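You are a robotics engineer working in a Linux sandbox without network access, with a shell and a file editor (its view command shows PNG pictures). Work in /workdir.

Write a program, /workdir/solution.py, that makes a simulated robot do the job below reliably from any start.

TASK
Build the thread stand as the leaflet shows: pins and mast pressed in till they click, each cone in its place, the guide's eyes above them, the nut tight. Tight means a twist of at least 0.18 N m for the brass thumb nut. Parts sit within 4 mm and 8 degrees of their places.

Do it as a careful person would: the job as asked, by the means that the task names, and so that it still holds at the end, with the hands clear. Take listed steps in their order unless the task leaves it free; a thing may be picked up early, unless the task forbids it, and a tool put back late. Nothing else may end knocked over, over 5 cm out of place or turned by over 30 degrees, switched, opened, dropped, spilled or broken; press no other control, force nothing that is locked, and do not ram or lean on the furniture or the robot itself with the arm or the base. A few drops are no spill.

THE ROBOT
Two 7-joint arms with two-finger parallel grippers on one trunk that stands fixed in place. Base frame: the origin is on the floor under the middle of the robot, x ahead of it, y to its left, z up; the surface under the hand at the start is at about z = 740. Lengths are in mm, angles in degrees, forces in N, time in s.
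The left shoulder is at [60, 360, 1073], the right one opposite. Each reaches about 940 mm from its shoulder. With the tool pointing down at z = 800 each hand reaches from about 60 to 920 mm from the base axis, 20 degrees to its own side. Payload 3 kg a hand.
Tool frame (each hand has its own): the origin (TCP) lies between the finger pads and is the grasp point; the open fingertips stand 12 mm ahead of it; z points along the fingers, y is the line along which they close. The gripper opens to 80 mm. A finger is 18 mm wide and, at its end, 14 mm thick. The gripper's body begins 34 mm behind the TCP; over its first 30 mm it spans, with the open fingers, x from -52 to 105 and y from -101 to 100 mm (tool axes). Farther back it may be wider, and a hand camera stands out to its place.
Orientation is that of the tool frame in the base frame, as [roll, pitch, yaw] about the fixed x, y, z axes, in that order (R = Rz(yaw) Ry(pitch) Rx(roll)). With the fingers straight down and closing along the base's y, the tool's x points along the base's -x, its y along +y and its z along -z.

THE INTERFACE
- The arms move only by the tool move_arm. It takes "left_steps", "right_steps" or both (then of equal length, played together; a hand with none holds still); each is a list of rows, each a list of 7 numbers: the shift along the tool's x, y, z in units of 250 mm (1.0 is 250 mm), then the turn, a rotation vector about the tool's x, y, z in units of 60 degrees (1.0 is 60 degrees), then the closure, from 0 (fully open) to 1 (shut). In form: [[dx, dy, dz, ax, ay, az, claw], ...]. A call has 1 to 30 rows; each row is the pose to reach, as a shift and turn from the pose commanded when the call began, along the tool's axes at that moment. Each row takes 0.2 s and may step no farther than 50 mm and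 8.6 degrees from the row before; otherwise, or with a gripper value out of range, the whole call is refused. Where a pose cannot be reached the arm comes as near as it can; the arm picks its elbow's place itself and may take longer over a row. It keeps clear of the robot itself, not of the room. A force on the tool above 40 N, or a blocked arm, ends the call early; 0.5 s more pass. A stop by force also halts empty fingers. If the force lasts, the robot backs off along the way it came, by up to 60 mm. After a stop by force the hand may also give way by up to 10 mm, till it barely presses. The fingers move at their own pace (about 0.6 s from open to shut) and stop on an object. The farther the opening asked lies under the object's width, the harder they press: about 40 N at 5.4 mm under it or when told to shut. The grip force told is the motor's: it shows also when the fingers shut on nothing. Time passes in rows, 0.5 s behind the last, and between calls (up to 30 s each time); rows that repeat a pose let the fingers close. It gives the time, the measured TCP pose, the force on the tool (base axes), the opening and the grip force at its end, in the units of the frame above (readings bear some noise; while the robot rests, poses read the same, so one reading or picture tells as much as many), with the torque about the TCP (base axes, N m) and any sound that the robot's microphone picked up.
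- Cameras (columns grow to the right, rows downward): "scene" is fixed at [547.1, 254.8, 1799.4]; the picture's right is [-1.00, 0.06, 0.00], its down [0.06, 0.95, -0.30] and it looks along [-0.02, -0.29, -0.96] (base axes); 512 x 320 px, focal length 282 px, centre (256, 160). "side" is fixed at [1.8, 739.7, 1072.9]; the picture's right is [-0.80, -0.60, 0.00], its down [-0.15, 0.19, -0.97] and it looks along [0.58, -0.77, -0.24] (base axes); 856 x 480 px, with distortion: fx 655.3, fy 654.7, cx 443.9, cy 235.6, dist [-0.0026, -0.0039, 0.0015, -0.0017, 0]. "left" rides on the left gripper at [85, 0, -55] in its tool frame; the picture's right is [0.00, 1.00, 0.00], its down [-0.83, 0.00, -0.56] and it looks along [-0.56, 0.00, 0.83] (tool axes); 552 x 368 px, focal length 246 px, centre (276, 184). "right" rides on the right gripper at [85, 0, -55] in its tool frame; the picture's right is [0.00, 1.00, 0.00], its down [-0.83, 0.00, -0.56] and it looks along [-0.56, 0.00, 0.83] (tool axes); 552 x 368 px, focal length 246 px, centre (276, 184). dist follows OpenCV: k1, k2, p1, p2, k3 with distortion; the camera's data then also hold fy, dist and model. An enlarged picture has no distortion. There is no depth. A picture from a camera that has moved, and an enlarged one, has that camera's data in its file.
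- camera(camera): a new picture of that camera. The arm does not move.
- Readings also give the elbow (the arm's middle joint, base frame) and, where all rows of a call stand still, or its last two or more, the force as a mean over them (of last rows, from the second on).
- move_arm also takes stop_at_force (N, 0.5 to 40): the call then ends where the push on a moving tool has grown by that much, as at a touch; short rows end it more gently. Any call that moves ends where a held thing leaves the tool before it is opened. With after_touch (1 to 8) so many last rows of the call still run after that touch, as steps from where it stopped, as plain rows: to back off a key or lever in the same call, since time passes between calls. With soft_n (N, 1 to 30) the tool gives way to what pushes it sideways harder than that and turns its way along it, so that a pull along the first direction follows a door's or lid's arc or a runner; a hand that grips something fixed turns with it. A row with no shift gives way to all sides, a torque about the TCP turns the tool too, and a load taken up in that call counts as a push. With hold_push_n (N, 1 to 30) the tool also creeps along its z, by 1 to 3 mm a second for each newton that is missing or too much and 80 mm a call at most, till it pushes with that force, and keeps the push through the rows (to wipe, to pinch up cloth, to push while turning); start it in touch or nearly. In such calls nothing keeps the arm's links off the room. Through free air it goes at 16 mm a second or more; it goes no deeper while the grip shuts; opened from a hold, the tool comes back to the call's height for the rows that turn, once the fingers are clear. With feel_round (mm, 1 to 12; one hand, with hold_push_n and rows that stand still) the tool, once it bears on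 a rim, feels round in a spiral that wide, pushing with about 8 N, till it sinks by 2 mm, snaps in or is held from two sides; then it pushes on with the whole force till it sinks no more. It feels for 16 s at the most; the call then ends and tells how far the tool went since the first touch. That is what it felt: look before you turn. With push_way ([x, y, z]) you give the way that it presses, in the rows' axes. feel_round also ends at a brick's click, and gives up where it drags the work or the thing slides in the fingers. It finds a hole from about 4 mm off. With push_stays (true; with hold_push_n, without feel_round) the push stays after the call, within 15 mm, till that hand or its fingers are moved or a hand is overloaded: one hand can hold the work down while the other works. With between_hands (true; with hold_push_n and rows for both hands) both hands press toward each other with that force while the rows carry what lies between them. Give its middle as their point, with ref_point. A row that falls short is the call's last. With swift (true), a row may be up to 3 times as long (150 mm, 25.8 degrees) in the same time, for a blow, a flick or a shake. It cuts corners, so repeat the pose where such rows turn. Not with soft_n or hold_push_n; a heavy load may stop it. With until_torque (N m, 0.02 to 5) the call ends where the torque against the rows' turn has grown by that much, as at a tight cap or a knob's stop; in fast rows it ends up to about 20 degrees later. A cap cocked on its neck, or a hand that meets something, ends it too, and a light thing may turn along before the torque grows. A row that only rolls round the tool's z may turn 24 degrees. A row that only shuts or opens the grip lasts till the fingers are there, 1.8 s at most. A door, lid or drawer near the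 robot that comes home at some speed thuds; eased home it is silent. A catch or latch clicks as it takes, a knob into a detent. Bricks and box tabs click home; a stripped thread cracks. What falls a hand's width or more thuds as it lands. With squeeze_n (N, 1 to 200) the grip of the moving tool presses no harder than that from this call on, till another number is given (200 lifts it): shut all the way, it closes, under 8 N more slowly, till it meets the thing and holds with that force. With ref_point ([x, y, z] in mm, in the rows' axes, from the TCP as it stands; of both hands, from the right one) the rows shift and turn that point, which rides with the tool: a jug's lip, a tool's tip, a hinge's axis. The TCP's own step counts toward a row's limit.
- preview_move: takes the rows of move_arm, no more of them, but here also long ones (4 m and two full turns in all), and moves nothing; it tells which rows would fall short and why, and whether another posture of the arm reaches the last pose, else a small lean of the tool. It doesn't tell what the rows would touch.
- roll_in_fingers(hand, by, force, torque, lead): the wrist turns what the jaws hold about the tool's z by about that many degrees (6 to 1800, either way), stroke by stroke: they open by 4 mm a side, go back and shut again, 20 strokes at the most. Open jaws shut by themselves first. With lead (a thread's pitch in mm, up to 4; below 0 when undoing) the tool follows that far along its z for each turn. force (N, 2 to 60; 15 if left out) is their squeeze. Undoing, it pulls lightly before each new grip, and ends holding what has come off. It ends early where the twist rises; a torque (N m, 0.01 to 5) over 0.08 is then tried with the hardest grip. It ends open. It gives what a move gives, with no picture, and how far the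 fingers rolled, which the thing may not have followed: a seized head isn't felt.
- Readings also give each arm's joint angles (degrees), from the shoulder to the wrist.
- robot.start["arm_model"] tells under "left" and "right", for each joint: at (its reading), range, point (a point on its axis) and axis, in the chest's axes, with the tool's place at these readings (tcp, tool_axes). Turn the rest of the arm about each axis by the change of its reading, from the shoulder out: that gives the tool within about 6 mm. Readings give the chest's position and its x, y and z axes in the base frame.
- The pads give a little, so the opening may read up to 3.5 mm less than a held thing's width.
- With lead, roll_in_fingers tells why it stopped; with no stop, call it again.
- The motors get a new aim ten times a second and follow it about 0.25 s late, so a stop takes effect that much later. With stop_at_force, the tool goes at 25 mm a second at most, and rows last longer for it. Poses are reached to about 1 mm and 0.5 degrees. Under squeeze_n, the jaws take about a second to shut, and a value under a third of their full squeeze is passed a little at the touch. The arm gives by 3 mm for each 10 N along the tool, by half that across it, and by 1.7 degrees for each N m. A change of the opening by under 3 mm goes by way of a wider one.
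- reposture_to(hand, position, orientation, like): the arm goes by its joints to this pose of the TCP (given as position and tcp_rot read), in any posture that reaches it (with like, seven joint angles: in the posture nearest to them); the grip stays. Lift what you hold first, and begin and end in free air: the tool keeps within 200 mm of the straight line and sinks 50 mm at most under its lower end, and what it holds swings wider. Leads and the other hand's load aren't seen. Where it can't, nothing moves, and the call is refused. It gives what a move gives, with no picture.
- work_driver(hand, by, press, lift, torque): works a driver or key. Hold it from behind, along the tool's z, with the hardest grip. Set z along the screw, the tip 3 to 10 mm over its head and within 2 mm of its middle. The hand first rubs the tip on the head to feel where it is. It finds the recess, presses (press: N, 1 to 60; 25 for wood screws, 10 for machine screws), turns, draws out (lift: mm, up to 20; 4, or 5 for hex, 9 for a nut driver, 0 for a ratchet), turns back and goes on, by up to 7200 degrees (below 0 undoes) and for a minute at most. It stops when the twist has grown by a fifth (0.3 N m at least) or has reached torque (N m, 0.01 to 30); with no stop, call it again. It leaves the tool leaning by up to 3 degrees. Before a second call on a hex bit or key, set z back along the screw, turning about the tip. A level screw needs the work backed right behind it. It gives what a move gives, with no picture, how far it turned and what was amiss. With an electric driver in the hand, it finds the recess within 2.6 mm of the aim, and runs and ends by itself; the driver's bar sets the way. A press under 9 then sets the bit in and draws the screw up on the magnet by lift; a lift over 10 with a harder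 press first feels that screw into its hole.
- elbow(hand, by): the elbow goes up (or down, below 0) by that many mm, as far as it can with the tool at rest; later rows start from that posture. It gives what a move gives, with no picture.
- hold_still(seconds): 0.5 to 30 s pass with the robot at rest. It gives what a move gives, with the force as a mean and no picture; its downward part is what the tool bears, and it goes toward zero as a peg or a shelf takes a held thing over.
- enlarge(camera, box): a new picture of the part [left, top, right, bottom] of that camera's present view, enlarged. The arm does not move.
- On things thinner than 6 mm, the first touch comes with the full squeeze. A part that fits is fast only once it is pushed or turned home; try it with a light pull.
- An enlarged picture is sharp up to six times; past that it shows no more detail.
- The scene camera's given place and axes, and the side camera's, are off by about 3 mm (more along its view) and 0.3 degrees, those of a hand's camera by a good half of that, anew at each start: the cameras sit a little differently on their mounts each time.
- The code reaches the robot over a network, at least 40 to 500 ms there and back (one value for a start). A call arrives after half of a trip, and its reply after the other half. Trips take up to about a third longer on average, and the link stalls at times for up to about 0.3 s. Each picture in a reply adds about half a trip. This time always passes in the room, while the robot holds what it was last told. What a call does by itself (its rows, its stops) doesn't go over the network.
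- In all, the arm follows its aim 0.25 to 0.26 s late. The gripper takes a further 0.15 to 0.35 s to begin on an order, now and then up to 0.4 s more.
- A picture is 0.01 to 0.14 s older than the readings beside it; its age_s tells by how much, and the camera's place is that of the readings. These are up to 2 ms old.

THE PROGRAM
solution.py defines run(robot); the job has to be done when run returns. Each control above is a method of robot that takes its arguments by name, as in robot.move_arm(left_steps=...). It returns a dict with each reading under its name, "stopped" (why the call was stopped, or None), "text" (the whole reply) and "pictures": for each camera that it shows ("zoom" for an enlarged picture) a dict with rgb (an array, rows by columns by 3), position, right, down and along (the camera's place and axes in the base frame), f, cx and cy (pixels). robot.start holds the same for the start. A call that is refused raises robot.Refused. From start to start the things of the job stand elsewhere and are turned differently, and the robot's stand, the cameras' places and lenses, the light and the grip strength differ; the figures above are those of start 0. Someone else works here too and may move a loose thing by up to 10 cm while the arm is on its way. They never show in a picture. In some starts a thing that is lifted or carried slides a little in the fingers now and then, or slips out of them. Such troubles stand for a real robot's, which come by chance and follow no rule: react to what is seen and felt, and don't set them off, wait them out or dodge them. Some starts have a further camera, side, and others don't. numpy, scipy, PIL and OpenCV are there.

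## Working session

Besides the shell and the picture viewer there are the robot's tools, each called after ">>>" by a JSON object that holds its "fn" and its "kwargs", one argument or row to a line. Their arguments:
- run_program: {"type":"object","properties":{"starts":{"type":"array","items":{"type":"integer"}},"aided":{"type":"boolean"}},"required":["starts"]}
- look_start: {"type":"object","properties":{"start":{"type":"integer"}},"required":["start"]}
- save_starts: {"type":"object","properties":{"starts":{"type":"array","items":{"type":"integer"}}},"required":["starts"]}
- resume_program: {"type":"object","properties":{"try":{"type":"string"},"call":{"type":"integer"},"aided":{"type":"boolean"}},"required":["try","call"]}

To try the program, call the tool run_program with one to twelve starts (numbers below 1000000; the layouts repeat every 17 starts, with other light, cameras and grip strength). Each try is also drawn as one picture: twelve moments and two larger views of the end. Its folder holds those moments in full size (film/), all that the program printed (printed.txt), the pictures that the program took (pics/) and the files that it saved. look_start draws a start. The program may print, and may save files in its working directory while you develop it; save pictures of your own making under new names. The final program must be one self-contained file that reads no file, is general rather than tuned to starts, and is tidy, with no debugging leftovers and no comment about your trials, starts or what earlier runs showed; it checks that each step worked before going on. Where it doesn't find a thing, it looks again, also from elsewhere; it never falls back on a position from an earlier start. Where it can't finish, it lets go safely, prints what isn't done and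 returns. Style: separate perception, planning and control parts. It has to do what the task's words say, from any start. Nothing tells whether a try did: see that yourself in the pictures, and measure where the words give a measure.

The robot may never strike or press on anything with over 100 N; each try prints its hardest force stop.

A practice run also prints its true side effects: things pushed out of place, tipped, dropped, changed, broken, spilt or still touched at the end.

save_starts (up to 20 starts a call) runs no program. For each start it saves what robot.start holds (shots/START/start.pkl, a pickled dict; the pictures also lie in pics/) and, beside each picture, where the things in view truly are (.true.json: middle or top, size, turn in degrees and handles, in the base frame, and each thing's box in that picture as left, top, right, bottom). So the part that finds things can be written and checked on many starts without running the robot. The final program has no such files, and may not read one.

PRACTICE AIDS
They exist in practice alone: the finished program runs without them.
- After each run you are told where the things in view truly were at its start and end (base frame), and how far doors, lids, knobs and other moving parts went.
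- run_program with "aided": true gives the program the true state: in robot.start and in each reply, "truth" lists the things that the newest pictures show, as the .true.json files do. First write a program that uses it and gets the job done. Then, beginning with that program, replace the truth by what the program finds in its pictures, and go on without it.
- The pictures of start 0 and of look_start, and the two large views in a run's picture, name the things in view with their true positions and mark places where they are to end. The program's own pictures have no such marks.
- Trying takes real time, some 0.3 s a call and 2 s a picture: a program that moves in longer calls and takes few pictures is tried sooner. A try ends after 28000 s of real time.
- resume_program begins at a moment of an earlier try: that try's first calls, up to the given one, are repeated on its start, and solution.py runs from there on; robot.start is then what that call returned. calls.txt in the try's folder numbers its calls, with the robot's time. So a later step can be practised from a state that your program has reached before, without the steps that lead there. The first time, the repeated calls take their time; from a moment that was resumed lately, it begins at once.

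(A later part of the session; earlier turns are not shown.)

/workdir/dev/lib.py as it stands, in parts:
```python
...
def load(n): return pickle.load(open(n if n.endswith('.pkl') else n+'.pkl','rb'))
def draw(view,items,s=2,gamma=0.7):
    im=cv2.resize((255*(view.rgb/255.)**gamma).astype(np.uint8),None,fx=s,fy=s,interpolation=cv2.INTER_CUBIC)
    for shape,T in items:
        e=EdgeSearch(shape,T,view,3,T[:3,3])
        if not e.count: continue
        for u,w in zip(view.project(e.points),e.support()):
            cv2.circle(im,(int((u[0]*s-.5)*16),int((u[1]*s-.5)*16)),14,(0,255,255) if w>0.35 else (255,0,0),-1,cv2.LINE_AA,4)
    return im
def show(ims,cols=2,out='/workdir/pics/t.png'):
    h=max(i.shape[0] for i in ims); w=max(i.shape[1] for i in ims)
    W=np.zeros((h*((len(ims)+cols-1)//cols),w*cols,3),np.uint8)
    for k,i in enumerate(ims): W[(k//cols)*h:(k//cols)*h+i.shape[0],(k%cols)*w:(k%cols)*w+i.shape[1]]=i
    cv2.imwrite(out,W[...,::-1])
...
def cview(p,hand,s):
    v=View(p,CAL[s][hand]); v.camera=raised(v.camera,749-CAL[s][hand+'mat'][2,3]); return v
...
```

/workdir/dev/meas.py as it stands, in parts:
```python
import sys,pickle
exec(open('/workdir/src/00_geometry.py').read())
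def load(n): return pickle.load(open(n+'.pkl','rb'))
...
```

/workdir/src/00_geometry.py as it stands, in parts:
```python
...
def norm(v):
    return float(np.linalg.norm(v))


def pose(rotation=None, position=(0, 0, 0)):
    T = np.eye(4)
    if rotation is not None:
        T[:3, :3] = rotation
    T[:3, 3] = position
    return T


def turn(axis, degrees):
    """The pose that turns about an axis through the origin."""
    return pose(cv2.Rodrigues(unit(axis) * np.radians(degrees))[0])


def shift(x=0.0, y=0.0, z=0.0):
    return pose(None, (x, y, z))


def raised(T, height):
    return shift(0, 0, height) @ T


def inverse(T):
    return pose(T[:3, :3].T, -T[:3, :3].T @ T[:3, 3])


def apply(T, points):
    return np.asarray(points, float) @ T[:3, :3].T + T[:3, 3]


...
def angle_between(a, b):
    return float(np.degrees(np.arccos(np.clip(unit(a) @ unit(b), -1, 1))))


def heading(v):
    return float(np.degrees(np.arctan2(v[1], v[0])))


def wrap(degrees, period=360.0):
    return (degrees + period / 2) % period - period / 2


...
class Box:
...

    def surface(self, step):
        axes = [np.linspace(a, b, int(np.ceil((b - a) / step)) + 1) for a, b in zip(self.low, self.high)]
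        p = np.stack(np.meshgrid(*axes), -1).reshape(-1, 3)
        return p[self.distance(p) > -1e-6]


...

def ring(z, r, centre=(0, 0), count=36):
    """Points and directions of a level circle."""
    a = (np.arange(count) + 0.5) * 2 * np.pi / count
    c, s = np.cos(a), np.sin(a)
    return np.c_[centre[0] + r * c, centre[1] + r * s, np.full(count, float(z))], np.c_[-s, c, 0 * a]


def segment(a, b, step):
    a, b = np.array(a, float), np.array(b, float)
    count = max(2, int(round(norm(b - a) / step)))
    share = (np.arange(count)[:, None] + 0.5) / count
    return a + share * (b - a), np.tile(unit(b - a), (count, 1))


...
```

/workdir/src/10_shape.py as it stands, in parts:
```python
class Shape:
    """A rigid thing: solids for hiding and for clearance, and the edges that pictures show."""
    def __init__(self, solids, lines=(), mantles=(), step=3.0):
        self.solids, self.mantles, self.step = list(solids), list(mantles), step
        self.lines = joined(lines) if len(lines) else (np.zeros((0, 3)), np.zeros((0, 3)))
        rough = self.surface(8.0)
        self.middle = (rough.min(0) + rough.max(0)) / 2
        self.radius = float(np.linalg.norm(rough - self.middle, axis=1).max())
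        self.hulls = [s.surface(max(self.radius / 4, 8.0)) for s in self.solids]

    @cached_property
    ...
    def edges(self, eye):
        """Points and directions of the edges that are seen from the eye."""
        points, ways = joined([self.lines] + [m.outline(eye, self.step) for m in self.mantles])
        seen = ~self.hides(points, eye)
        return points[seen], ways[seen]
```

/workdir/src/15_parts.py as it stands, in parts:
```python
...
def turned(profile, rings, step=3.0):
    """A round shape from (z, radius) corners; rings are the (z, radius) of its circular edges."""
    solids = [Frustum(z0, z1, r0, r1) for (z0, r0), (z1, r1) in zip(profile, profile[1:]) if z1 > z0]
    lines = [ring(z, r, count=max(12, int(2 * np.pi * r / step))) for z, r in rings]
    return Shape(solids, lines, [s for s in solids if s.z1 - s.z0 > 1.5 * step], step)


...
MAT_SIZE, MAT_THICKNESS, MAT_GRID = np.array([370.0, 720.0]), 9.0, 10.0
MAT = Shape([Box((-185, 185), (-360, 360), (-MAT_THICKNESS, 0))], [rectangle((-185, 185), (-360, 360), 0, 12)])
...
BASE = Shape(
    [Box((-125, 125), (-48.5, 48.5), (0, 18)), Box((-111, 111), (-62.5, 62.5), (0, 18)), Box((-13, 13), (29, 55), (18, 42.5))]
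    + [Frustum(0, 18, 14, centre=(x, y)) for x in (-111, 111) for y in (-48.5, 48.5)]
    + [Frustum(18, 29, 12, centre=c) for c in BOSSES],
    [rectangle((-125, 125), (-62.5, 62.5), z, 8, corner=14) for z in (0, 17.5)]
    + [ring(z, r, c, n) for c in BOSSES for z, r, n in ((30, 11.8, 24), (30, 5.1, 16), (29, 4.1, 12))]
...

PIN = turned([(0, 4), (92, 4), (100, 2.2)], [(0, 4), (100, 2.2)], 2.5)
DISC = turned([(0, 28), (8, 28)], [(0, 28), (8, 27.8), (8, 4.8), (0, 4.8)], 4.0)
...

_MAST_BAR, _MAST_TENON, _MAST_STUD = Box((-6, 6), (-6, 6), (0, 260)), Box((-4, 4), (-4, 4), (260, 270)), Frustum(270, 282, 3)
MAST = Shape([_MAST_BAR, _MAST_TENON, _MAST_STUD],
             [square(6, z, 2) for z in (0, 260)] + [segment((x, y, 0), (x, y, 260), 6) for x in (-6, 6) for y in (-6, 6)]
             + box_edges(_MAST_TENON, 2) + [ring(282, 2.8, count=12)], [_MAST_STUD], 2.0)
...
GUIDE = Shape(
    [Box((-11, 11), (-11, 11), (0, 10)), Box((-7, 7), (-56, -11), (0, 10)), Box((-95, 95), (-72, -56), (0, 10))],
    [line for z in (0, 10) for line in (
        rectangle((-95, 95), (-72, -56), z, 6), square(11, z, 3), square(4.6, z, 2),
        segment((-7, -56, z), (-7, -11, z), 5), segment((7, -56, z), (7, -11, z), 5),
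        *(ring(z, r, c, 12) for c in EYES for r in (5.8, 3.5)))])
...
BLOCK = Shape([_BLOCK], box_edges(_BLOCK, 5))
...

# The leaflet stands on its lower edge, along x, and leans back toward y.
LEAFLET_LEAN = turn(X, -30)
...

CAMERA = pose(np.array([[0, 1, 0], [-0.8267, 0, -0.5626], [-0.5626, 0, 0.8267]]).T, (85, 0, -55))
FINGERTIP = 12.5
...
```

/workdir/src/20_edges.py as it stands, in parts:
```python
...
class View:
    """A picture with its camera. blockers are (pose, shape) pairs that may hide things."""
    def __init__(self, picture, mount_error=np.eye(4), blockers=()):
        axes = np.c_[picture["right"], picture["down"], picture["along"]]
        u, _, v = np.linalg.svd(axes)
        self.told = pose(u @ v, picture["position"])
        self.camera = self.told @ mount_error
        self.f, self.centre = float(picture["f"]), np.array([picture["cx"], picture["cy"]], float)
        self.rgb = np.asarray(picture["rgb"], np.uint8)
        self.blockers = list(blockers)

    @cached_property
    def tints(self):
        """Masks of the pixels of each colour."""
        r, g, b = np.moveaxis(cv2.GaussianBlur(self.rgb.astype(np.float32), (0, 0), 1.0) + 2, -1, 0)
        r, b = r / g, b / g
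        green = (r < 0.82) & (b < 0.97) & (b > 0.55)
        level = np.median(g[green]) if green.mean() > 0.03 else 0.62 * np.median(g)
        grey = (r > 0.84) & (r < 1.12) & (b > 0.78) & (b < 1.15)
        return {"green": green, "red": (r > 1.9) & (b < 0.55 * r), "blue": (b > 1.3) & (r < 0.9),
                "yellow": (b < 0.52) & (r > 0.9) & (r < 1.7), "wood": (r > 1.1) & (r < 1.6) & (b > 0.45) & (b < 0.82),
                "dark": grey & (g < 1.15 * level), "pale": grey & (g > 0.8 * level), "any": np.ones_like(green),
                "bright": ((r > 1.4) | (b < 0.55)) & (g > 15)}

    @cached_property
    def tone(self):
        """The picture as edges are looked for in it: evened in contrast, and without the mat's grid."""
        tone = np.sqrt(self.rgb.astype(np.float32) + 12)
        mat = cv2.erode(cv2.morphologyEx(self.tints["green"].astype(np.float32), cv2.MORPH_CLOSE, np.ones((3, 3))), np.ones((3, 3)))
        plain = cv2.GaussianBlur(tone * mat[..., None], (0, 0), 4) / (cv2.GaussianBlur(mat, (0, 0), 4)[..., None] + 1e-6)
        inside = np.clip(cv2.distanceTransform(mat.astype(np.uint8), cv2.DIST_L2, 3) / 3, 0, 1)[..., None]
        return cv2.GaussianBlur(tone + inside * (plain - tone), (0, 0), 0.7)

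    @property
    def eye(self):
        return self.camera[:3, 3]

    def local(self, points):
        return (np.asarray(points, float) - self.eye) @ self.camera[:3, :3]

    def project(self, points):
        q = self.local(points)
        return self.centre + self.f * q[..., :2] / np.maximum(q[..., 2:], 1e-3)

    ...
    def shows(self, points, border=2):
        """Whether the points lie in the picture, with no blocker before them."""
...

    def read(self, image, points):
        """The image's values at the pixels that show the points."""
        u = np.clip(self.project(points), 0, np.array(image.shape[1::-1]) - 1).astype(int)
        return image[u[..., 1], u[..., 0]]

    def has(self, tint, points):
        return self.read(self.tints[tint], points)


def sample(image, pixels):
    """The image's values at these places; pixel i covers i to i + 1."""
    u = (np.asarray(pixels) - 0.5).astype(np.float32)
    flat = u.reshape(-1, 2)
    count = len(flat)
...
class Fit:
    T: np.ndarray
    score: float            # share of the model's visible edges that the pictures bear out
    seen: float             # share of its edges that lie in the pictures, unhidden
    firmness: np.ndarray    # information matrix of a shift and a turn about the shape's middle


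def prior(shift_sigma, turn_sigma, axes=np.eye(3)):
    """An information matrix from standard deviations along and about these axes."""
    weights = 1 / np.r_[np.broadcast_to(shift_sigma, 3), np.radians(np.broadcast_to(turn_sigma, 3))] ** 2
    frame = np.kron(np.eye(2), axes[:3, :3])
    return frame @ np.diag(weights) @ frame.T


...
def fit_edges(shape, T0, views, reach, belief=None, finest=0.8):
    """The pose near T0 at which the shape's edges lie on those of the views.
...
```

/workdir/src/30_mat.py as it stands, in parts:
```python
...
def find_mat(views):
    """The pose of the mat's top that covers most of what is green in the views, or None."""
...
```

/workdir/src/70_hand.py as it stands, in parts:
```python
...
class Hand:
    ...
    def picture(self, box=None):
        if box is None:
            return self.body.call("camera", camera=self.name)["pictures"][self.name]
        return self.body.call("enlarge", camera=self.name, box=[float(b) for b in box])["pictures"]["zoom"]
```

View /workdir/pics/t.png

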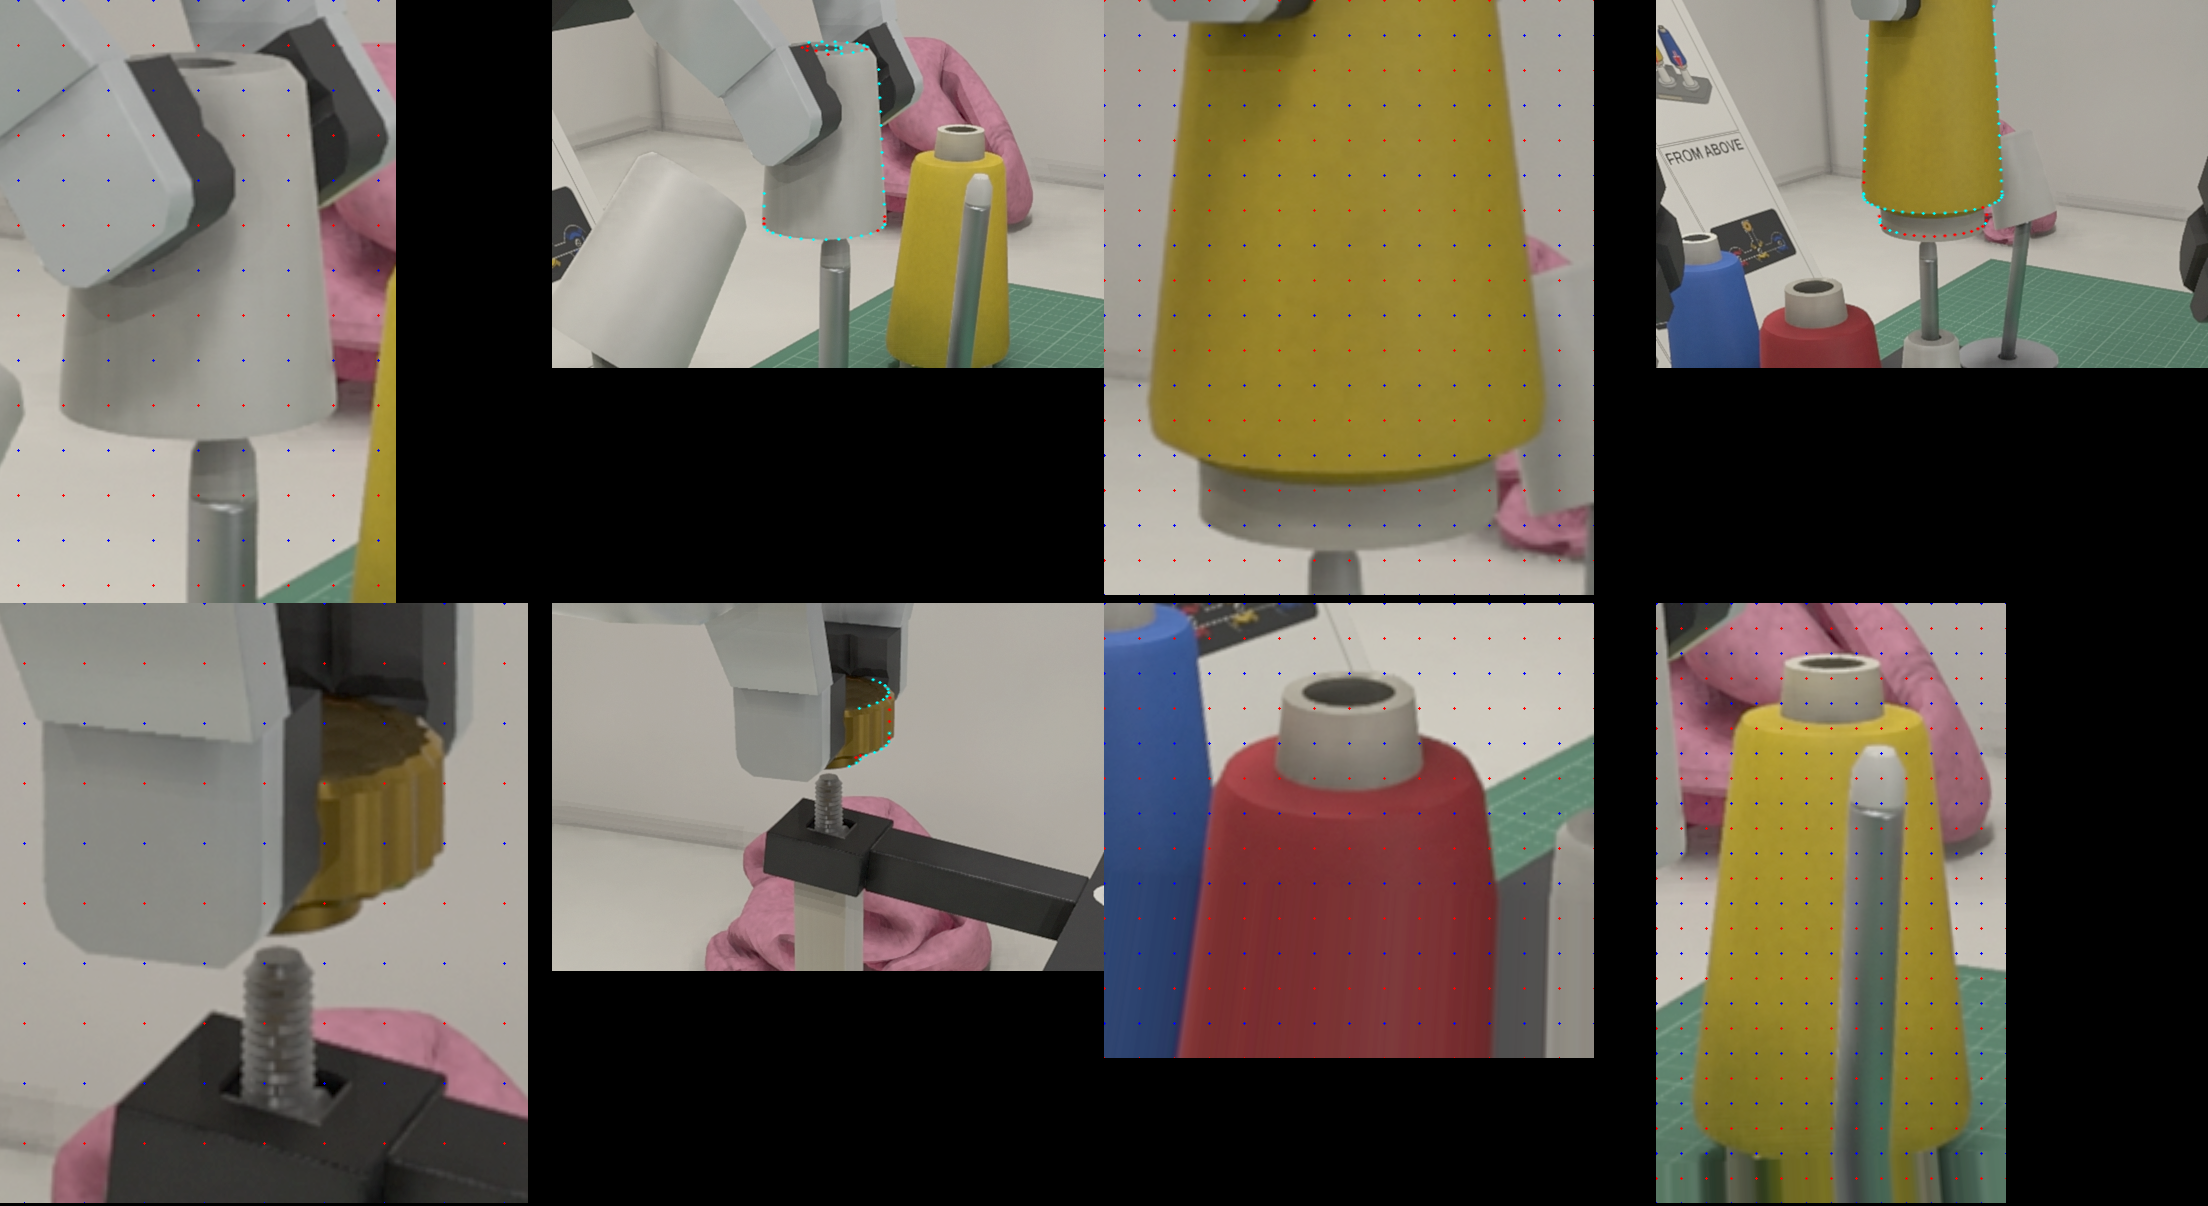

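```bash
cd /workdir; python3 - <<'E'
p='/workdir/src/15_parts.py'; s=open(p).read()
a=s.index('PIN = turned'); b=s.index('_MAST_BAR, ')
s=s[:a]+'''PIN = turned([(0, 4), (92, 4), (97, 3.5), (100, 2.3)], [(0, 3.8), (100, 2.2)], 2.0)
DISC = turned([(0, 28), (8, 28)], [(0, 28), (8, 27.8), (8, 4.8), (0, 4.8)], 4.0)
INSERT = turned([(0, 15.3), (36, 12.4), (38, 10.5)], [(0.3, 15.2), (38, 10.7), (38, 4.6), (0, 4.6)])
CONE = turned([(0, 21.5), (10, 21.2), (10, 24), (13, 28), (89, 19.8), (92, 16), (92, 10.5), (102, 9.6)],
              [(0, 21.5), (0, 18.5), (12.5, 27.8), (89.5, 19.5), (102, 9.6), (102, 6.7)], 4.0)
NUT = turned([(0, 6.5), (5, 6.5), (5, 14), (14, 14)], [(0, 6.5), (0, 3.1), (5, 13.8), (14, 13.6), (14, 3.1)], 2.5)

'''+s[b:]
s+='''

@dataclass(frozen=True)
class Kind:
    name: str
    shape: Shape
    tint: str
    tilts: tuple        # how far it may lean when loose, the likeliest first
    symmetry: float     # the turn round its z after which it looks the same; 0 if it is round


KINDS = {kind.name: kind for kind in (
    Kind("base", BASE, "dark", (0,), 360),
    Kind("block", BLOCK, "wood", (0,), 180),
    Kind("pin", PIN, "any", (90,), 0),
    Kind("disc", DISC, "pale", (0, 18), 0),
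    Kind("insert", INSERT, "pale", (0, 95, 22, 180), 0),
    Kind("red cone", CONE, "red", (0, 96, 52, 20, 74), 0),
    Kind("yellow cone", CONE, "yellow", (0, 96, 52, 20, 74), 0),
    Kind("blue cone", CONE, "blue", (0, 96, 52, 20, 74), 0),
    Kind("mast", MAST, "any", (90,), 90),
    Kind("guide", GUIDE, "dark", (0,), 360),
    Kind("nut", NUT, "yellow", (0, 45, 180, 20, 90), 0),
    Kind("leaflet", LEAFLET, "pale", (0,), 360))}
'''
a=s.index('# The leaflet stands'); b=s.index('CAMERA = ')
s=s[:a]+'''
def _leaflet():
    """A board that stands on its lower edge, along x, and leans back toward y, with its printed frames."""
    lean = turn(X, -30)
    strokes = [((-210, z), (210, z), 10) for z in (0, 7, 140)] + [((x, 7), (x, 200), 10) for x in (-210, -201, -121, -40, 42, 122, 200, 210)]
    strokes += [((123, z), (196, z), 4) for z in (46, 82)] + [((x, 46), (x, 82), 4) for x in (123, 196)]
    lines = [segment(*apply(lean, [(a[0], 0, a[1]), (b[0], 0, b[1])]), step) for a, b, step in strokes]
    return Shape([Leaning(Box((-210, 210), (0, 30), (0, 305)), lean)], lines)


LEAFLET = _leaflet()

'''+s[b:]
open(p,'w').write(s)
p='/workdir/src/00_geometry.py'; s=open(p).read()
s=s.replace('''def ring(z, r''','''class Leaning:
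    """Another solid, at a pose."""

    def __init__(self, solid, T):
        self.solid, self.T, self.back = solid, T, inverse(T)

    def distance(self, p):
        return self.solid.distance(apply(self.back, p))

    def blocks(self, p, d, skin):
        return self.solid.blocks(apply(self.back, p), d @ self.T[:3, :3], skin)

    def surface(self, step):
        return apply(self.T, self.solid.surface(step))


def ring(z, r''')
open(p,'w').write(s)
p='/workdir/src/10_shape.py'; s=open(p).read()
s=s.replace("        self.hulls = [s.surface(max(self.radius / 4, 8.0)) for s in self.solids]\n","")
s=s.replace('''    def surface(self, step):''','''    @cached_property
    def core(self):
        """A few points that lie well inside, the innermost first."""
        points = np.random.default_rng(0).uniform(self.points.min(0), self.points.max(0), (2000, 3))
        points = points[self.distance(points) < -2][:30]
        return points[np.argsort(np.linalg.norm(points - self.middle, axis=1))]

    def surface(self, step):''')
open(p,'w').write(s)
p='/workdir/src/20_edges.py'; s=open(p).read()
s=s.replace('''    @property
    def eye(self):''','''    @cached_property
    def nearness(self):
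        """For each pixel and each of eight directions, how strong an edge runs that way close by."""
        gx, gy = (cv2.Sobel(self.tone, cv2.CV_32F, *d) / 8 for d in ((1, 0), (0, 1)))
        xx, yy, xy = (cv2.GaussianBlur((a * b).sum(-1), (0, 0), 0.8) for a, b in ((gx, gx), (gy, gy), (gx, gy)))
        strength, across = np.maximum(np.sqrt(np.hypot(xx - yy, 2 * xy)) - 0.04, 0), np.arctan2(2 * xy, xx - yy)
        strength /= strength + 0.12
        disc = cv2.getStructuringElement(cv2.MORPH_ELLIPSE, (3, 3))
        layers = [strength * np.exp(4 * (-np.cos(across - k * np.pi / 4) - 1)) for k in range(8)]
        return np.stack([cv2.GaussianBlur(cv2.dilate(layer, disc), (0, 0), 0.8) for layer in layers], -1)

    @property
    def eye(self):''')
s=s.replace('''    def read(self, image, points):
        """The image's values at the pixels that show the points."""
        u = np.clip(self.project(points), 0, np.array(image.shape[1::-1]) - 1).astype(int)
        return image[u[..., 1], u[..., 0]]
''','''    def read(self, image, points):
        """The image's values at the pixels that show the points."""
        u = np.clip(self.project(points), 0, np.array(image.shape[1::-1]) - 1).astype(int)
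        return image[u[..., 1], u[..., 0]]

    def pixels(self, places, points):
        """Rows and columns of the points, shifted to each of the places, and whether they lie in the picture."""
        a, b = self.local(places).astype(np.float32), (points @ self.camera[:3, :3]).astype(np.float32)
        scale = np.float32(self.f) / np.maximum(a[:, 2:] + b[:, 2], 1)
        u, v = (((a[:, k:k + 1] + b[:, k]) * scale + np.float32(self.centre[k])).astype(np.int32) for k in (0, 1))
        inside = (u > 0) & (u < self.rgb.shape[1]) & (v > 0) & (v < self.rgb.shape[0])
        return v * inside, u * inside, inside
''')
open(p,'w').write(s)
E
cat > src/35_search.py <<'E'


# ======================================================================================
# Perception: the search for a part anywhere on the table
# ======================================================================================


class Floor:
    """The table's top, with the mat on it."""

    def __init__(self, mat):
        self.mat, self.back = mat, inverse(mat)

    def height(self, points, margin=0.0):
        on_mat = (np.abs(apply(self.back, points)[..., :2]) < MAT_SIZE / 2 + margin).all(-1)
        return TABLE_HEIGHT + MAT_THICKNESS * on_mat

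    def places(self, step, near=None, radius=0.0):
        """Points all over the floor, or round a place."""
        grid = apply(self.mat, np.stack(np.meshgrid(np.arange(-240, 400, step), np.arange(-620, 620, step), 0), -1).reshape(-1, 3))
        if near is not None:
            grid = grid[np.linalg.norm(grid[:, :2] - near[:2], axis=1) < radius]
        grid[:, 2] = self.height(grid)
        return grid


def attitudes(kind, tilt):
    """The ways in which a part may lie at that tilt, as poses with its lowest point at 0 and its core above the origin."""
    level = tilt % 180 == 0
    period = kind.symmetry if level else 360
    count = max(1, int(period * max(kind.shape.radius * (1 if level else np.sin(np.radians(tilt))), 15) / 400))
    poses = [turn(Z, yaw) @ turn(Y, tilt) for yaw in np.arange(count) * period / count]
    return [shift(*-apply(T, kind.shape.core[0])[:2], -apply(T, kind.shape.points)[:, 2].min()) @ T for T in poses]


def tint_share(kind, T, places, views):
    """For the part at T shifted to each place, the share of it that has its colour in the pictures."""
    hits, counts = np.zeros((2, len(places)))
    for view in views:
        rows, columns, inside = view.pixels(places, apply(T, kind.shape.core))
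        hits += (view.tints[kind.tint][rows, columns] & inside).sum(1)
        counts += inside.sum(1)
    return hits / (counts + 3)


def edge_share(shape, T, places, views):
    """For the shape at T shifted to each of these close places, the share of its edges that lie near edges of the pictures."""
    shares, middle = [np.zeros(len(places)), np.zeros(len(places))], places.mean(0)
    for view in views:
        if not view.shows(middle + apply(T, shape.middle[None]), -shape.radius)[0]:
            continue
        points, ways = shape.edges(apply(inverse(T), view.eye - middle))
        every = max(1, len(points) // 60)
        points, ways = apply(T, points[::every]), ways[::every] @ T[:3, :3].T
        along = view.project(middle + points + 0.1 * ways) - view.project(middle + points)
        layers = np.round(np.arctan2(along[:, 1], along[:, 0]) * 8 / np.pi).astype(int) % 8
        rows, columns, inside = view.pixels(places, points)
        shares.append((view.nearness[rows, columns, layers] * inside).sum(1) / np.maximum(inside.sum(1), 0.7 * len(points) + 1))
    return np.sort(shares, 0)[-2:].T @ [0.35, 0.65]


def guesses(kind, tilt, places, views, count):
    """The poses, far enough apart, at which the part at that tilt fits the pictures best."""
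    poses, found = attitudes(kind, tilt), []
    places = places[_promising(kind, apply(poses[0], kind.shape.core[:1]), places, views)]
    for T in poses:
        tinted = places[tint_share(kind, T, places, views) > 0.5]
        tiles = np.floor(tinted[:, :2] / 100) @ [1, 1000]
        for tile in np.unique(tiles):
            some = tinted[tiles == tile]
            shares = edge_share(kind.shape, T, some, views)
            found += [(shares[i], shift(*some[i]) @ T) for i in np.argsort(-shares)[:12]]
    chosen = []
    for _, T in sorted(found, key=lambda f: -f[0])[:1500]:
        if len(chosen) < count and not any(alike(kind, T, other) for other in chosen):
            chosen.append(T)
    return chosen


def _promising(kind, core, places, views):
    """Whether the part's colour, and edges close by, show at each place in most pictures."""
    votes = np.zeros(len(places))
    for view in views:
        rows, columns, inside = view.pixels(places, core)
        size = int(2 * min(kind.shape.radius, 60)) | 1
        busy = cv2.blur(view.nearness.max(-1), (size, size)) > 0.1
        tinted = cv2.dilate(view.tints[kind.tint].astype(np.uint8), np.ones((11, 11))) > 0
        votes += (inside * np.where((busy & tinted)[rows, columns], 1.0, -0.9))[:, 0]
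    return votes > 0


def alike(kind, A, B):
    axis = 0 if kind.symmetry == 360 else 2
    return (norm(apply(A, kind.shape.middle) - apply(B, kind.shape.middle)) < 10
            and angle_between(A[:3, axis], B[:3, axis]) < 1500 / (kind.shape.radius + 25))


def rating(kind, fit, views):
    """How sure it is that the pictures show the part at the fit's pose, from 0 to 1."""
    core = apply(fit.T, kind.shape.core)
    tints = np.concatenate([v.has(kind.tint, core)[v.shows(core)] for v in views])
    return fit.score * min(1.0, tints.sum() / (0.7 * len(tints) + 1)) * min(1.0, 0.6 + 0.3 * fit.seen * len(views))


def search(kind, tilt, places, views, count=8):
    """Fits of the part near its best guesses, with their ratings."""
    results = []
    for T in guesses(kind, tilt, places, views, count):
        near = [v for v in views if v.shows(apply(T, kind.shape.core), -10).any()]
        if near:
            flat = kind.tilts == (0,)
            fit = fit_edges(kind.shape, T, near, 5, prior([5, 5, 2 if flat else 4], [1, 1, 8] if flat else 8))
            results.append((rating(kind, fit, near), fit))
    return results
E
cat >> dev/lib.py <<'E'
def survey(s):
    d=load(f'/workdir/data/survey{s}'); V=[cview(v['pic'],v['hand'],s) for v in d['views']]
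    T={}
    for src in [d['start']['truth']]+[v['truth'] for v in d['views']]:
        for o in src or []:
            if not any(o['name']==p['name'] and norm(np.array(o['centre'])-p['centre'])<12 for p in T.values()): T[len(T)]=o
    st=load(f'/workdir/shots/{s}/start')
    m0=find_mat([View(st['pictures'][k]) for k in ('scene','left','right')])
    mat=fit_edges(MAT,m0,V,25,prior([30,30,.1],[.01,.01,4]),finest=2.5).T
    return V,Floor(mat),list(T.values()),d
NAME={'base':'stand base','pin':'pin','disc':'disc','insert':'insert','red cone':'red','yellow cone':'yellow','blue cone':'blue','mast':'mast','guide':'guide','nut':'nut'}
E
cat > dev/t_search.py <<'E'
exec(open('/workdir/dev/lib.py').read())
for s in map(int,sys.argv[2:]):
    V,floor,truth,d=survey(s)
    for name in sys.argv[1].split(','):
        kind=KINDS[name]; t0=time.time(); R=[]
        places=floor.places(4.0)
        if name=='mast': places=places+[0,0,12]
        for tilt in kind.tilts: R+=[(r,f,tilt) for r,f in search(kind,tilt,places,V)]
        R.sort(key=lambda r:-r[0]); out=[]; kept=[]
        tr=[o for o in truth if NAME.get(name,'#') in o['name']]
        for r,f,tilt in R:
            c=apply(f.T,kind.shape.middle)
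            if any(norm(c-k)<25 for k in kept): continue
            kept.append(c)
            if len(kept)>max(len(tr),1)+1: break
            o=min(tr,key=lambda o:norm(c-o['centre'])) if tr else None
            if o and norm(c-o['centre'])<12: out.append(f"{r:.2f} e{norm(c-o['centre']):.1f} t{angle_between(f.T[:3,2],Z):.0f}/{o['tilt']}"+(f" y{wrap(heading(f.T[:3,0])-o['yaw']):.1f}" if kind.symmetry==360 else ''))
            else: out.append(f"{r:.2f} X{c.round().astype(int)} t{angle_between(f.T[:3,2],Z):.0f} h{heading(f.T[:3,0]):.0f}")
        print(s,name,f'{time.time()-t0:.0f}s',' | '.join(out),flush=True)
E
OMP_NUM_THREADS=1 python3 dev/t_search.py "base,block,disc,insert,red cone,yellow cone,blue cone,mast,guide,nut,leaflet" 0
```

```text
0 base 40s 0.62 e1.2 t0/0 y0.0 | 0.37 X[529 -50 770] t1 h90
0 block 1s 0.47 X[650 226 764] t3 h0 | 0.32 X[650 252 764] t3 h0
0 disc 7s 0.81 e1.0 t1/0 | 0.71 e0.7 t1/0 | 0.66 e1.2 t0/0 | 0.27 X[812 -45 751] t10 h0
0 insert 16s 0.70 e1.0 t1/0 | 0.68 e1.1 t1/0 | 0.51 e6.2 t2/0 | 0.39 X[ 806 -174  747] t93 h95
0 red cone 4s 0.69 e1.0 t0/0 | 0.25 X[ 342 -272  774] t95 h32
0 yellow cone 10s 0.57 e1.3 t52/52 | 0.33 X[794 390 788] t7 h-0
0 blue cone 4s 0.66 e6.2 t1/0 | 0.22 X[ 624 -388  779] t53 h-92
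0 mast 131s 0.65 e2.9 t91/90 | 0.58 X[375 174 768] t90 h180
0 guide 18s 0.68 e0.8 t0/0 y0.1 | 0.25 X[378 -81 755] t1 h3
0 nut 4s 0.54 e1.1 t49/48 | 0.38 X[829 421 750] t50 h83
0 leaflet 80s 0.36 X[ 701 -101  882] t4 h95 | 0.32 X[697 -58 883] t4 h95
```

```bash
cd /workdir; python3 - <<'E'
p='/workdir/src/15_parts.py'; s=open(p).read()
s=s.replace('''    return Shape([Leaning(Box((-210, 210), (0, 30), (0, 305)), lean)], lines)
''','''    shape = Shape([Leaning(Box((-210, 210), (0, 30), (0, 305)), lean)], lines)
    shape.core = apply(lean, [(x, 0, 20) for x in (0, -60, 60, -120, 120, -180, 180)])
    return shape
''')
s=s.replace("((x, 7), (x, 200), 10)","((x, 7), (x, 140), 10)").replace("(0, 7, 140)]","(0, 7)]")
s=s.replace("segment((x, y, 0), (x, y, 260), 6)","segment((x, y, 0), (x, y, 260), 12)")
s=s.replace('''    symmetry: float     # the turn round its z after which it looks the same; 0 if it is round
''','''    symmetry: float     # the turn round its z after which it looks the same; 0 if it is round
    grain: int = 1      # how coarsely it may be searched for
''')
s=s.replace('"dark", (0,), 360),\n    Kind("block", BLOCK, "wood", (0,), 180)','"dark", (0,), 360, 3),\n    Kind("block", BLOCK, "wood", (0,), 180)').replace('MAST, "any", (90,), 90)','MAST, "pale", (90,), 90, 2)').replace('GUIDE, "dark", (0,), 360)','GUIDE, "dark", (0,), 360, 2)').replace('LEAFLET, "pale", (0,), 360)','LEAFLET, "pale", (0,), 360, 2)')
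open(p,'w').write(s)
p='/workdir/src/20_edges.py'; s=open(p).read()
s=s.replace('''    @cached_property
    def nearness(self):
        """For each pixel and each of eight directions, how strong an edge runs that way close by."""
''','''    def nearness(self, grain):
        """For each pixel and each of eight directions, how strong an edge runs that way close by."""
        if grain not in self._nearness:
            disc = cv2.getStructuringElement(cv2.MORPH_ELLIPSE, (4 * grain - 1,) * 2)
            self._nearness[grain] = np.stack([cv2.GaussianBlur(cv2.dilate(layer, disc), (0, 0), 0.8 * grain) for layer in self._edge_layers()], -1)
        return self._nearness[grain]

    def _edge_layers(self):
''')
a=s.index("        disc = cv2.getStructuringElement(cv2.MORPH_ELLIPSE, (3, 3))"); b=s.index("    @property\n    def eye")
s=s[:a]+"        return [strength * np.exp(4 * (-np.cos(across - k * np.pi / 4) - 1)) for k in range(8)]\n\n"+s[b:]
s=s.replace("        self.blockers = list(blockers)\n","        self.blockers = list(blockers)\n        self._nearness = {}\n")
open(p,'w').write(s)
p='/workdir/src/35_search.py'; s=open(p).read()
s=s.replace("15) / 400))","15) / (400 * kind.grain)))")
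s=s.replace("def edge_share(shape, T, places, views):","def edge_share(kind, T, places, views):").replace("For the shape at T shifted to each of these","For the part at T shifted to each of these")
s=s.replace("    shares, middle = [np.zeros(len(places)), np.zeros(len(places))], places.mean(0)","    shape, middle, shares = kind.shape, places.mean(0), [np.zeros(len(places))] * 2")
s=s.replace("view.shows(middle + apply(T, shape.middle[None]), -shape.radius)[0]","view.shows(middle + apply(T, shape.core), -50).any()")
s=s.replace("view.nearness[rows, columns, layers]","view.nearness(kind.grain)[rows, columns, layers]").replace("view.nearness.max(-1)","view.nearness(1).max(-1)")
s=s.replace("edge_share(kind.shape, T, some, views)","edge_share(kind, T, some, views)").replace("tinted[:, :2] / 100)","tinted[:, :2] / (100 * kind.grain))")
s=s.replace("apply(B, kind.shape.middle)) < 10\n","apply(B, kind.shape.middle)) < 10 * kind.grain\n").replace("< 1500 / (kind.shape.radius + 25))","< 1500 * kind.grain / (kind.shape.radius + 25))")
a=s.index("def search(kind")
s=s[:a]+'''def best_fit(kind, poses, views, reach, belief):
    """The best of the fits that begin at these poses."""
    fits = [fit_edges(kind.shape, T, views, reach, belief) for T in poses]
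    for fit in fits:
        fit.rating = rating(kind, fit, views)
    return max(fits, key=lambda fit: fit.rating)


STANDING = prior([5, 5, 0.3], [0.3, 0.3, 8])
LYING = prior([5, 5, 1.5], 8)


def search(kind, tilt, floor, views, near=None, radius=0.0, count=6):
    """Fits of the part, resting on the floor at about that tilt, to the places that look most like it."""
    fits = []
    for T in guesses(kind, tilt, floor.places(4.0 * kind.grain, near, radius) + kind.rests_at * Z, views, count):
        showing = [v for v in views if v.shows(apply(T, kind.shape.core), -10).any()]
        if not showing:
            continue
        if tilt % 180 == 0:
            fit = best_fit(kind, [T], showing, 5 * kind.grain, STANDING / kind.grain)
        else:
            fit = best_fit(kind, [T], showing, 5 * kind.grain, prior(5 * kind.grain, 10))
            if not kind.rests_at:
                fit = best_fit(kind, [floor.resting(kind.shape, fit.T)], showing, 3, LYING)
            fit.rating -= 0.03
        fits.append(fit)
    return fits
'''
s=s.replace('''    def places(self''','''    def resting(self, shape, T):
        """The pose, raised or lowered so that the shape touches the floor."""
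        points = apply(T, shape.points)
        return raised(T, (self.height(points, -1.0) - points[:, 2]).max())

    def places(self''')
open(p,'w').write(s)
p='/workdir/src/15_parts.py'; s=open(p).read()
s=s.replace('''may be searched for
''','''may be searched for
    rests_at: float = 0     # the height of its underside above the floor, if it has a holder
''').replace('(90,), 90, 2)','(90,), 90, 2, 14)')
open(p,'w').write(s)
p='/workdir/src/20_edges.py'; s=open(p).read()
s=s.replace("about the shape's middle\n\n\ndef prior","about the shape's middle\n    rating: float = 0.0\n\n\ndef prior")
open(p,'w').write(s)
E
cat > dev/t_search.py <<'E'
exec(open('/workdir/dev/lib.py').read())
cv2.setNumThreads(1)
for s in map(int,sys.argv[2:]):
    V,floor,truth,d=survey(s)
    for name in sys.argv[1].split(','):
        kind=KINDS[name]; t0=time.time(); R=[]
        for tilt in kind.tilts: R+=search(kind,tilt,floor,V)
        R.sort(key=lambda f:-f.rating); out=[]; kept=[]
        tr=[o for o in truth if NAME.get(name,'#') in o['name']]
        for f in R:
            c=apply(f.T,kind.shape.middle); r=f.rating
            if any(norm(c-k)<25 for k in kept): continue
            kept.append(c)
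            if len(kept)>max(len(tr),1)+1: break
            o=min(tr,key=lambda o:norm(c-o['centre'])) if tr else None
            if o and norm(c-o['centre'])<12: out.append(f"{r:.2f} e{norm(c-o['centre']):.1f}"+(f" t{angle_between(f.T[:3,2],Z):.0f}/{o['tilt']}" if o['tilt'] or f.T[2,2]<.999 else '')+(f" y{wrap(heading(f.T[:3,0])-o['yaw']):.1f}" if kind.symmetry==360 else ''))
            else: out.append(f"{r:.2f} X{c.round().astype(int)} t{angle_between(f.T[:3,2],Z):.0f} h{heading(f.T[:3,0]):.0f}")
        print(s,name,f'{time.time()-t0:.0f}s',' | '.join(out),flush=True)
E
export OMP_NUM_THREADS=1 OPENBLAS_NUM_THREADS=1; A="base,block,disc,insert,red cone,yellow cone,blue cone,mast,guide,nut,leaflet"; python3 dev/t_search.py "$A" 0 > /tmp/a.txt & python3 dev/t_search.py "$A" 1 > /tmp/b.txt; wait; cat /tmp/a.txt /tmp/b.txt
```

```text
0 base 6s 0.62 e1.2 y0.0 | 0.37 X[529 -50 770] t1 h90
0 block 1s 0.47 X[650 226 764] t1 h0 | 0.31 X[650 252 764] t1 h0
0 disc 7s 0.81 e1.0 | 0.70 e0.7 | 0.66 e1.0 | 0.22 X[816 -43 744] t0 h-0
0 insert 15s 0.69 e0.9 | 0.68 e1.1 | 0.50 e1.2 | 0.34 X[797 -91 751] t95 h94
0 red cone 3s 0.68 e0.8 | 0.18 X[ 344 -275  774] t91 h57
0 yellow cone 11s 0.54 e1.3 t52/52 | 0.25 X[745 430 792] t49 h166
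0 blue cone 4s 0.69 e0.7 | 0.18 X[ 624 -389  779] t79 h-86
0 mast 11s 0.55 e3.0 t91/90 | 0.35 X[370 125 745] t95 h-151
0 guide 4s 0.68 e0.8 y0.2 | 0.25 X[378 -81 754] t0 h3
0 nut 5s 0.51 e1.1 t49/48 | 0.35 X[830 421 750] t49 h83
0 leaflet 11s 0.58 X[401  60 889] t8 h-90 | 0.26 X[763 -89 880] t0 h86
1 base 6s 0.67 e1.5 y0.2 | 0.30 X[614  -2 769] t0 h95
1 block 1s 0.49 X[651 325 764] t0 h-0 | 0.23 X[651 287 764] t0 h-0
1 disc 7s 0.85 e0.9 | 0.63 e0.4 | 0.51 e5.3 t0/10 | 0.26 X[797 225 744] t0 h-0
1 insert 18s 0.73 e0.7 | 0.64 e1.0 | 0.54 e1.2 t96/95 | 0.33 X[772 176 751] t97 h94
1 red cone 5s 0.52 e1.2 t95/96 | 0.42 X[ 616 -385  793] t29 h-106
1 yellow cone 14s 0.73 e1.0 | 0.26 X[739 537 774] t77 h84
1 blue cone 6s 0.74 e0.9 | 0.19 X[ 361 -333  766] t109 h63
1 mast 13s 0.59 e2.7 t92/90 | 0.31 X[763 207 743] t100 h-26
1 guide 4s 0.76 e0.9 y0.2 | 0.29 X[285 -74 747] t3 h61
1 nut 6s 0.65 e1.0 t48/48 | 0.33 X[830 475 747] t180 h-180
1 leaflet 12s 0.38 X[408 -46 889] t5 h-91 | 0.21 X[664  -3 880] t1 h84
```

```bash
cd /workdir; cat > dev/t_ov.py <<'E'
exec(open('/workdir/dev/lib.py').read())
V,floor,truth,d=survey(1)
ims=[]
def crop(v,shape,T,half,s,P=None):
    u=v.project(apply(T,shape.middle) if P is None else P); im=draw(v,[(shape,T)],s)
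    return cv2.getRectSubPix(im,(int(2*half*s),int(1.4*half*s)),(float(u[0]*s),float(u[1]*s)))[::-1,::-1]
B=shift(648,320,749)
for k in (1,2,5): ims.append(crop(V[k],BLOCK,B,90,3.5))
M=shift(378,244+141,769)@turn(X,90); f=fit_edges(MAST,M,V,3,prior(5,5)); print(f.T,f.score)
for P in (M[:3,3],apply(M,[0,0,270])): ims.append(crop(V[3],MAST,M,45,7,P))
R=search(KINDS['disc'],18,floor,V,np.array([658,436]),30); f=max(R,key=lambda f:f.rating); print(f.T,f.rating)
ims.append(crop(V[1],DISC,f.T,45,7))
k=KINDS['leaflet']; R=search(k,0,floor,V,np.array([800,50]),130,20); R=[f for f in R if abs(heading(f.T[:3,0])+90)<30]
print([(f.T[:3,3].round(),round(heading(f.T[:3,0])),round(f.rating,2)) for f in R])
f=max(R,key=lambda f:f.rating)
for k in (2,7,8): ims.append(draw(V[k],[(LEAFLET,f.T)],1.15)[::-1,::-1])
show(ims,3)
E
python3 dev/t_ov.py
```

```text
[[  1.     0.02   0.   377.56]
 [  0.     0.01  -1.   385.59]
 [ -0.02   1.     0.01 764.2 ]
 [  0.     0.     0.     1.  ]] 0.6042738944651737
[[ -0.76  -0.63  -0.16 660.15]
 [  0.65  -0.74  -0.17 437.35]
 [ -0.01  -0.23   0.97 743.38]
 [  0.     0.     0.     1.  ]] 0.5041660934740662
[(array([758., 152., 750.]), -87, np.float64(0.64))]
```

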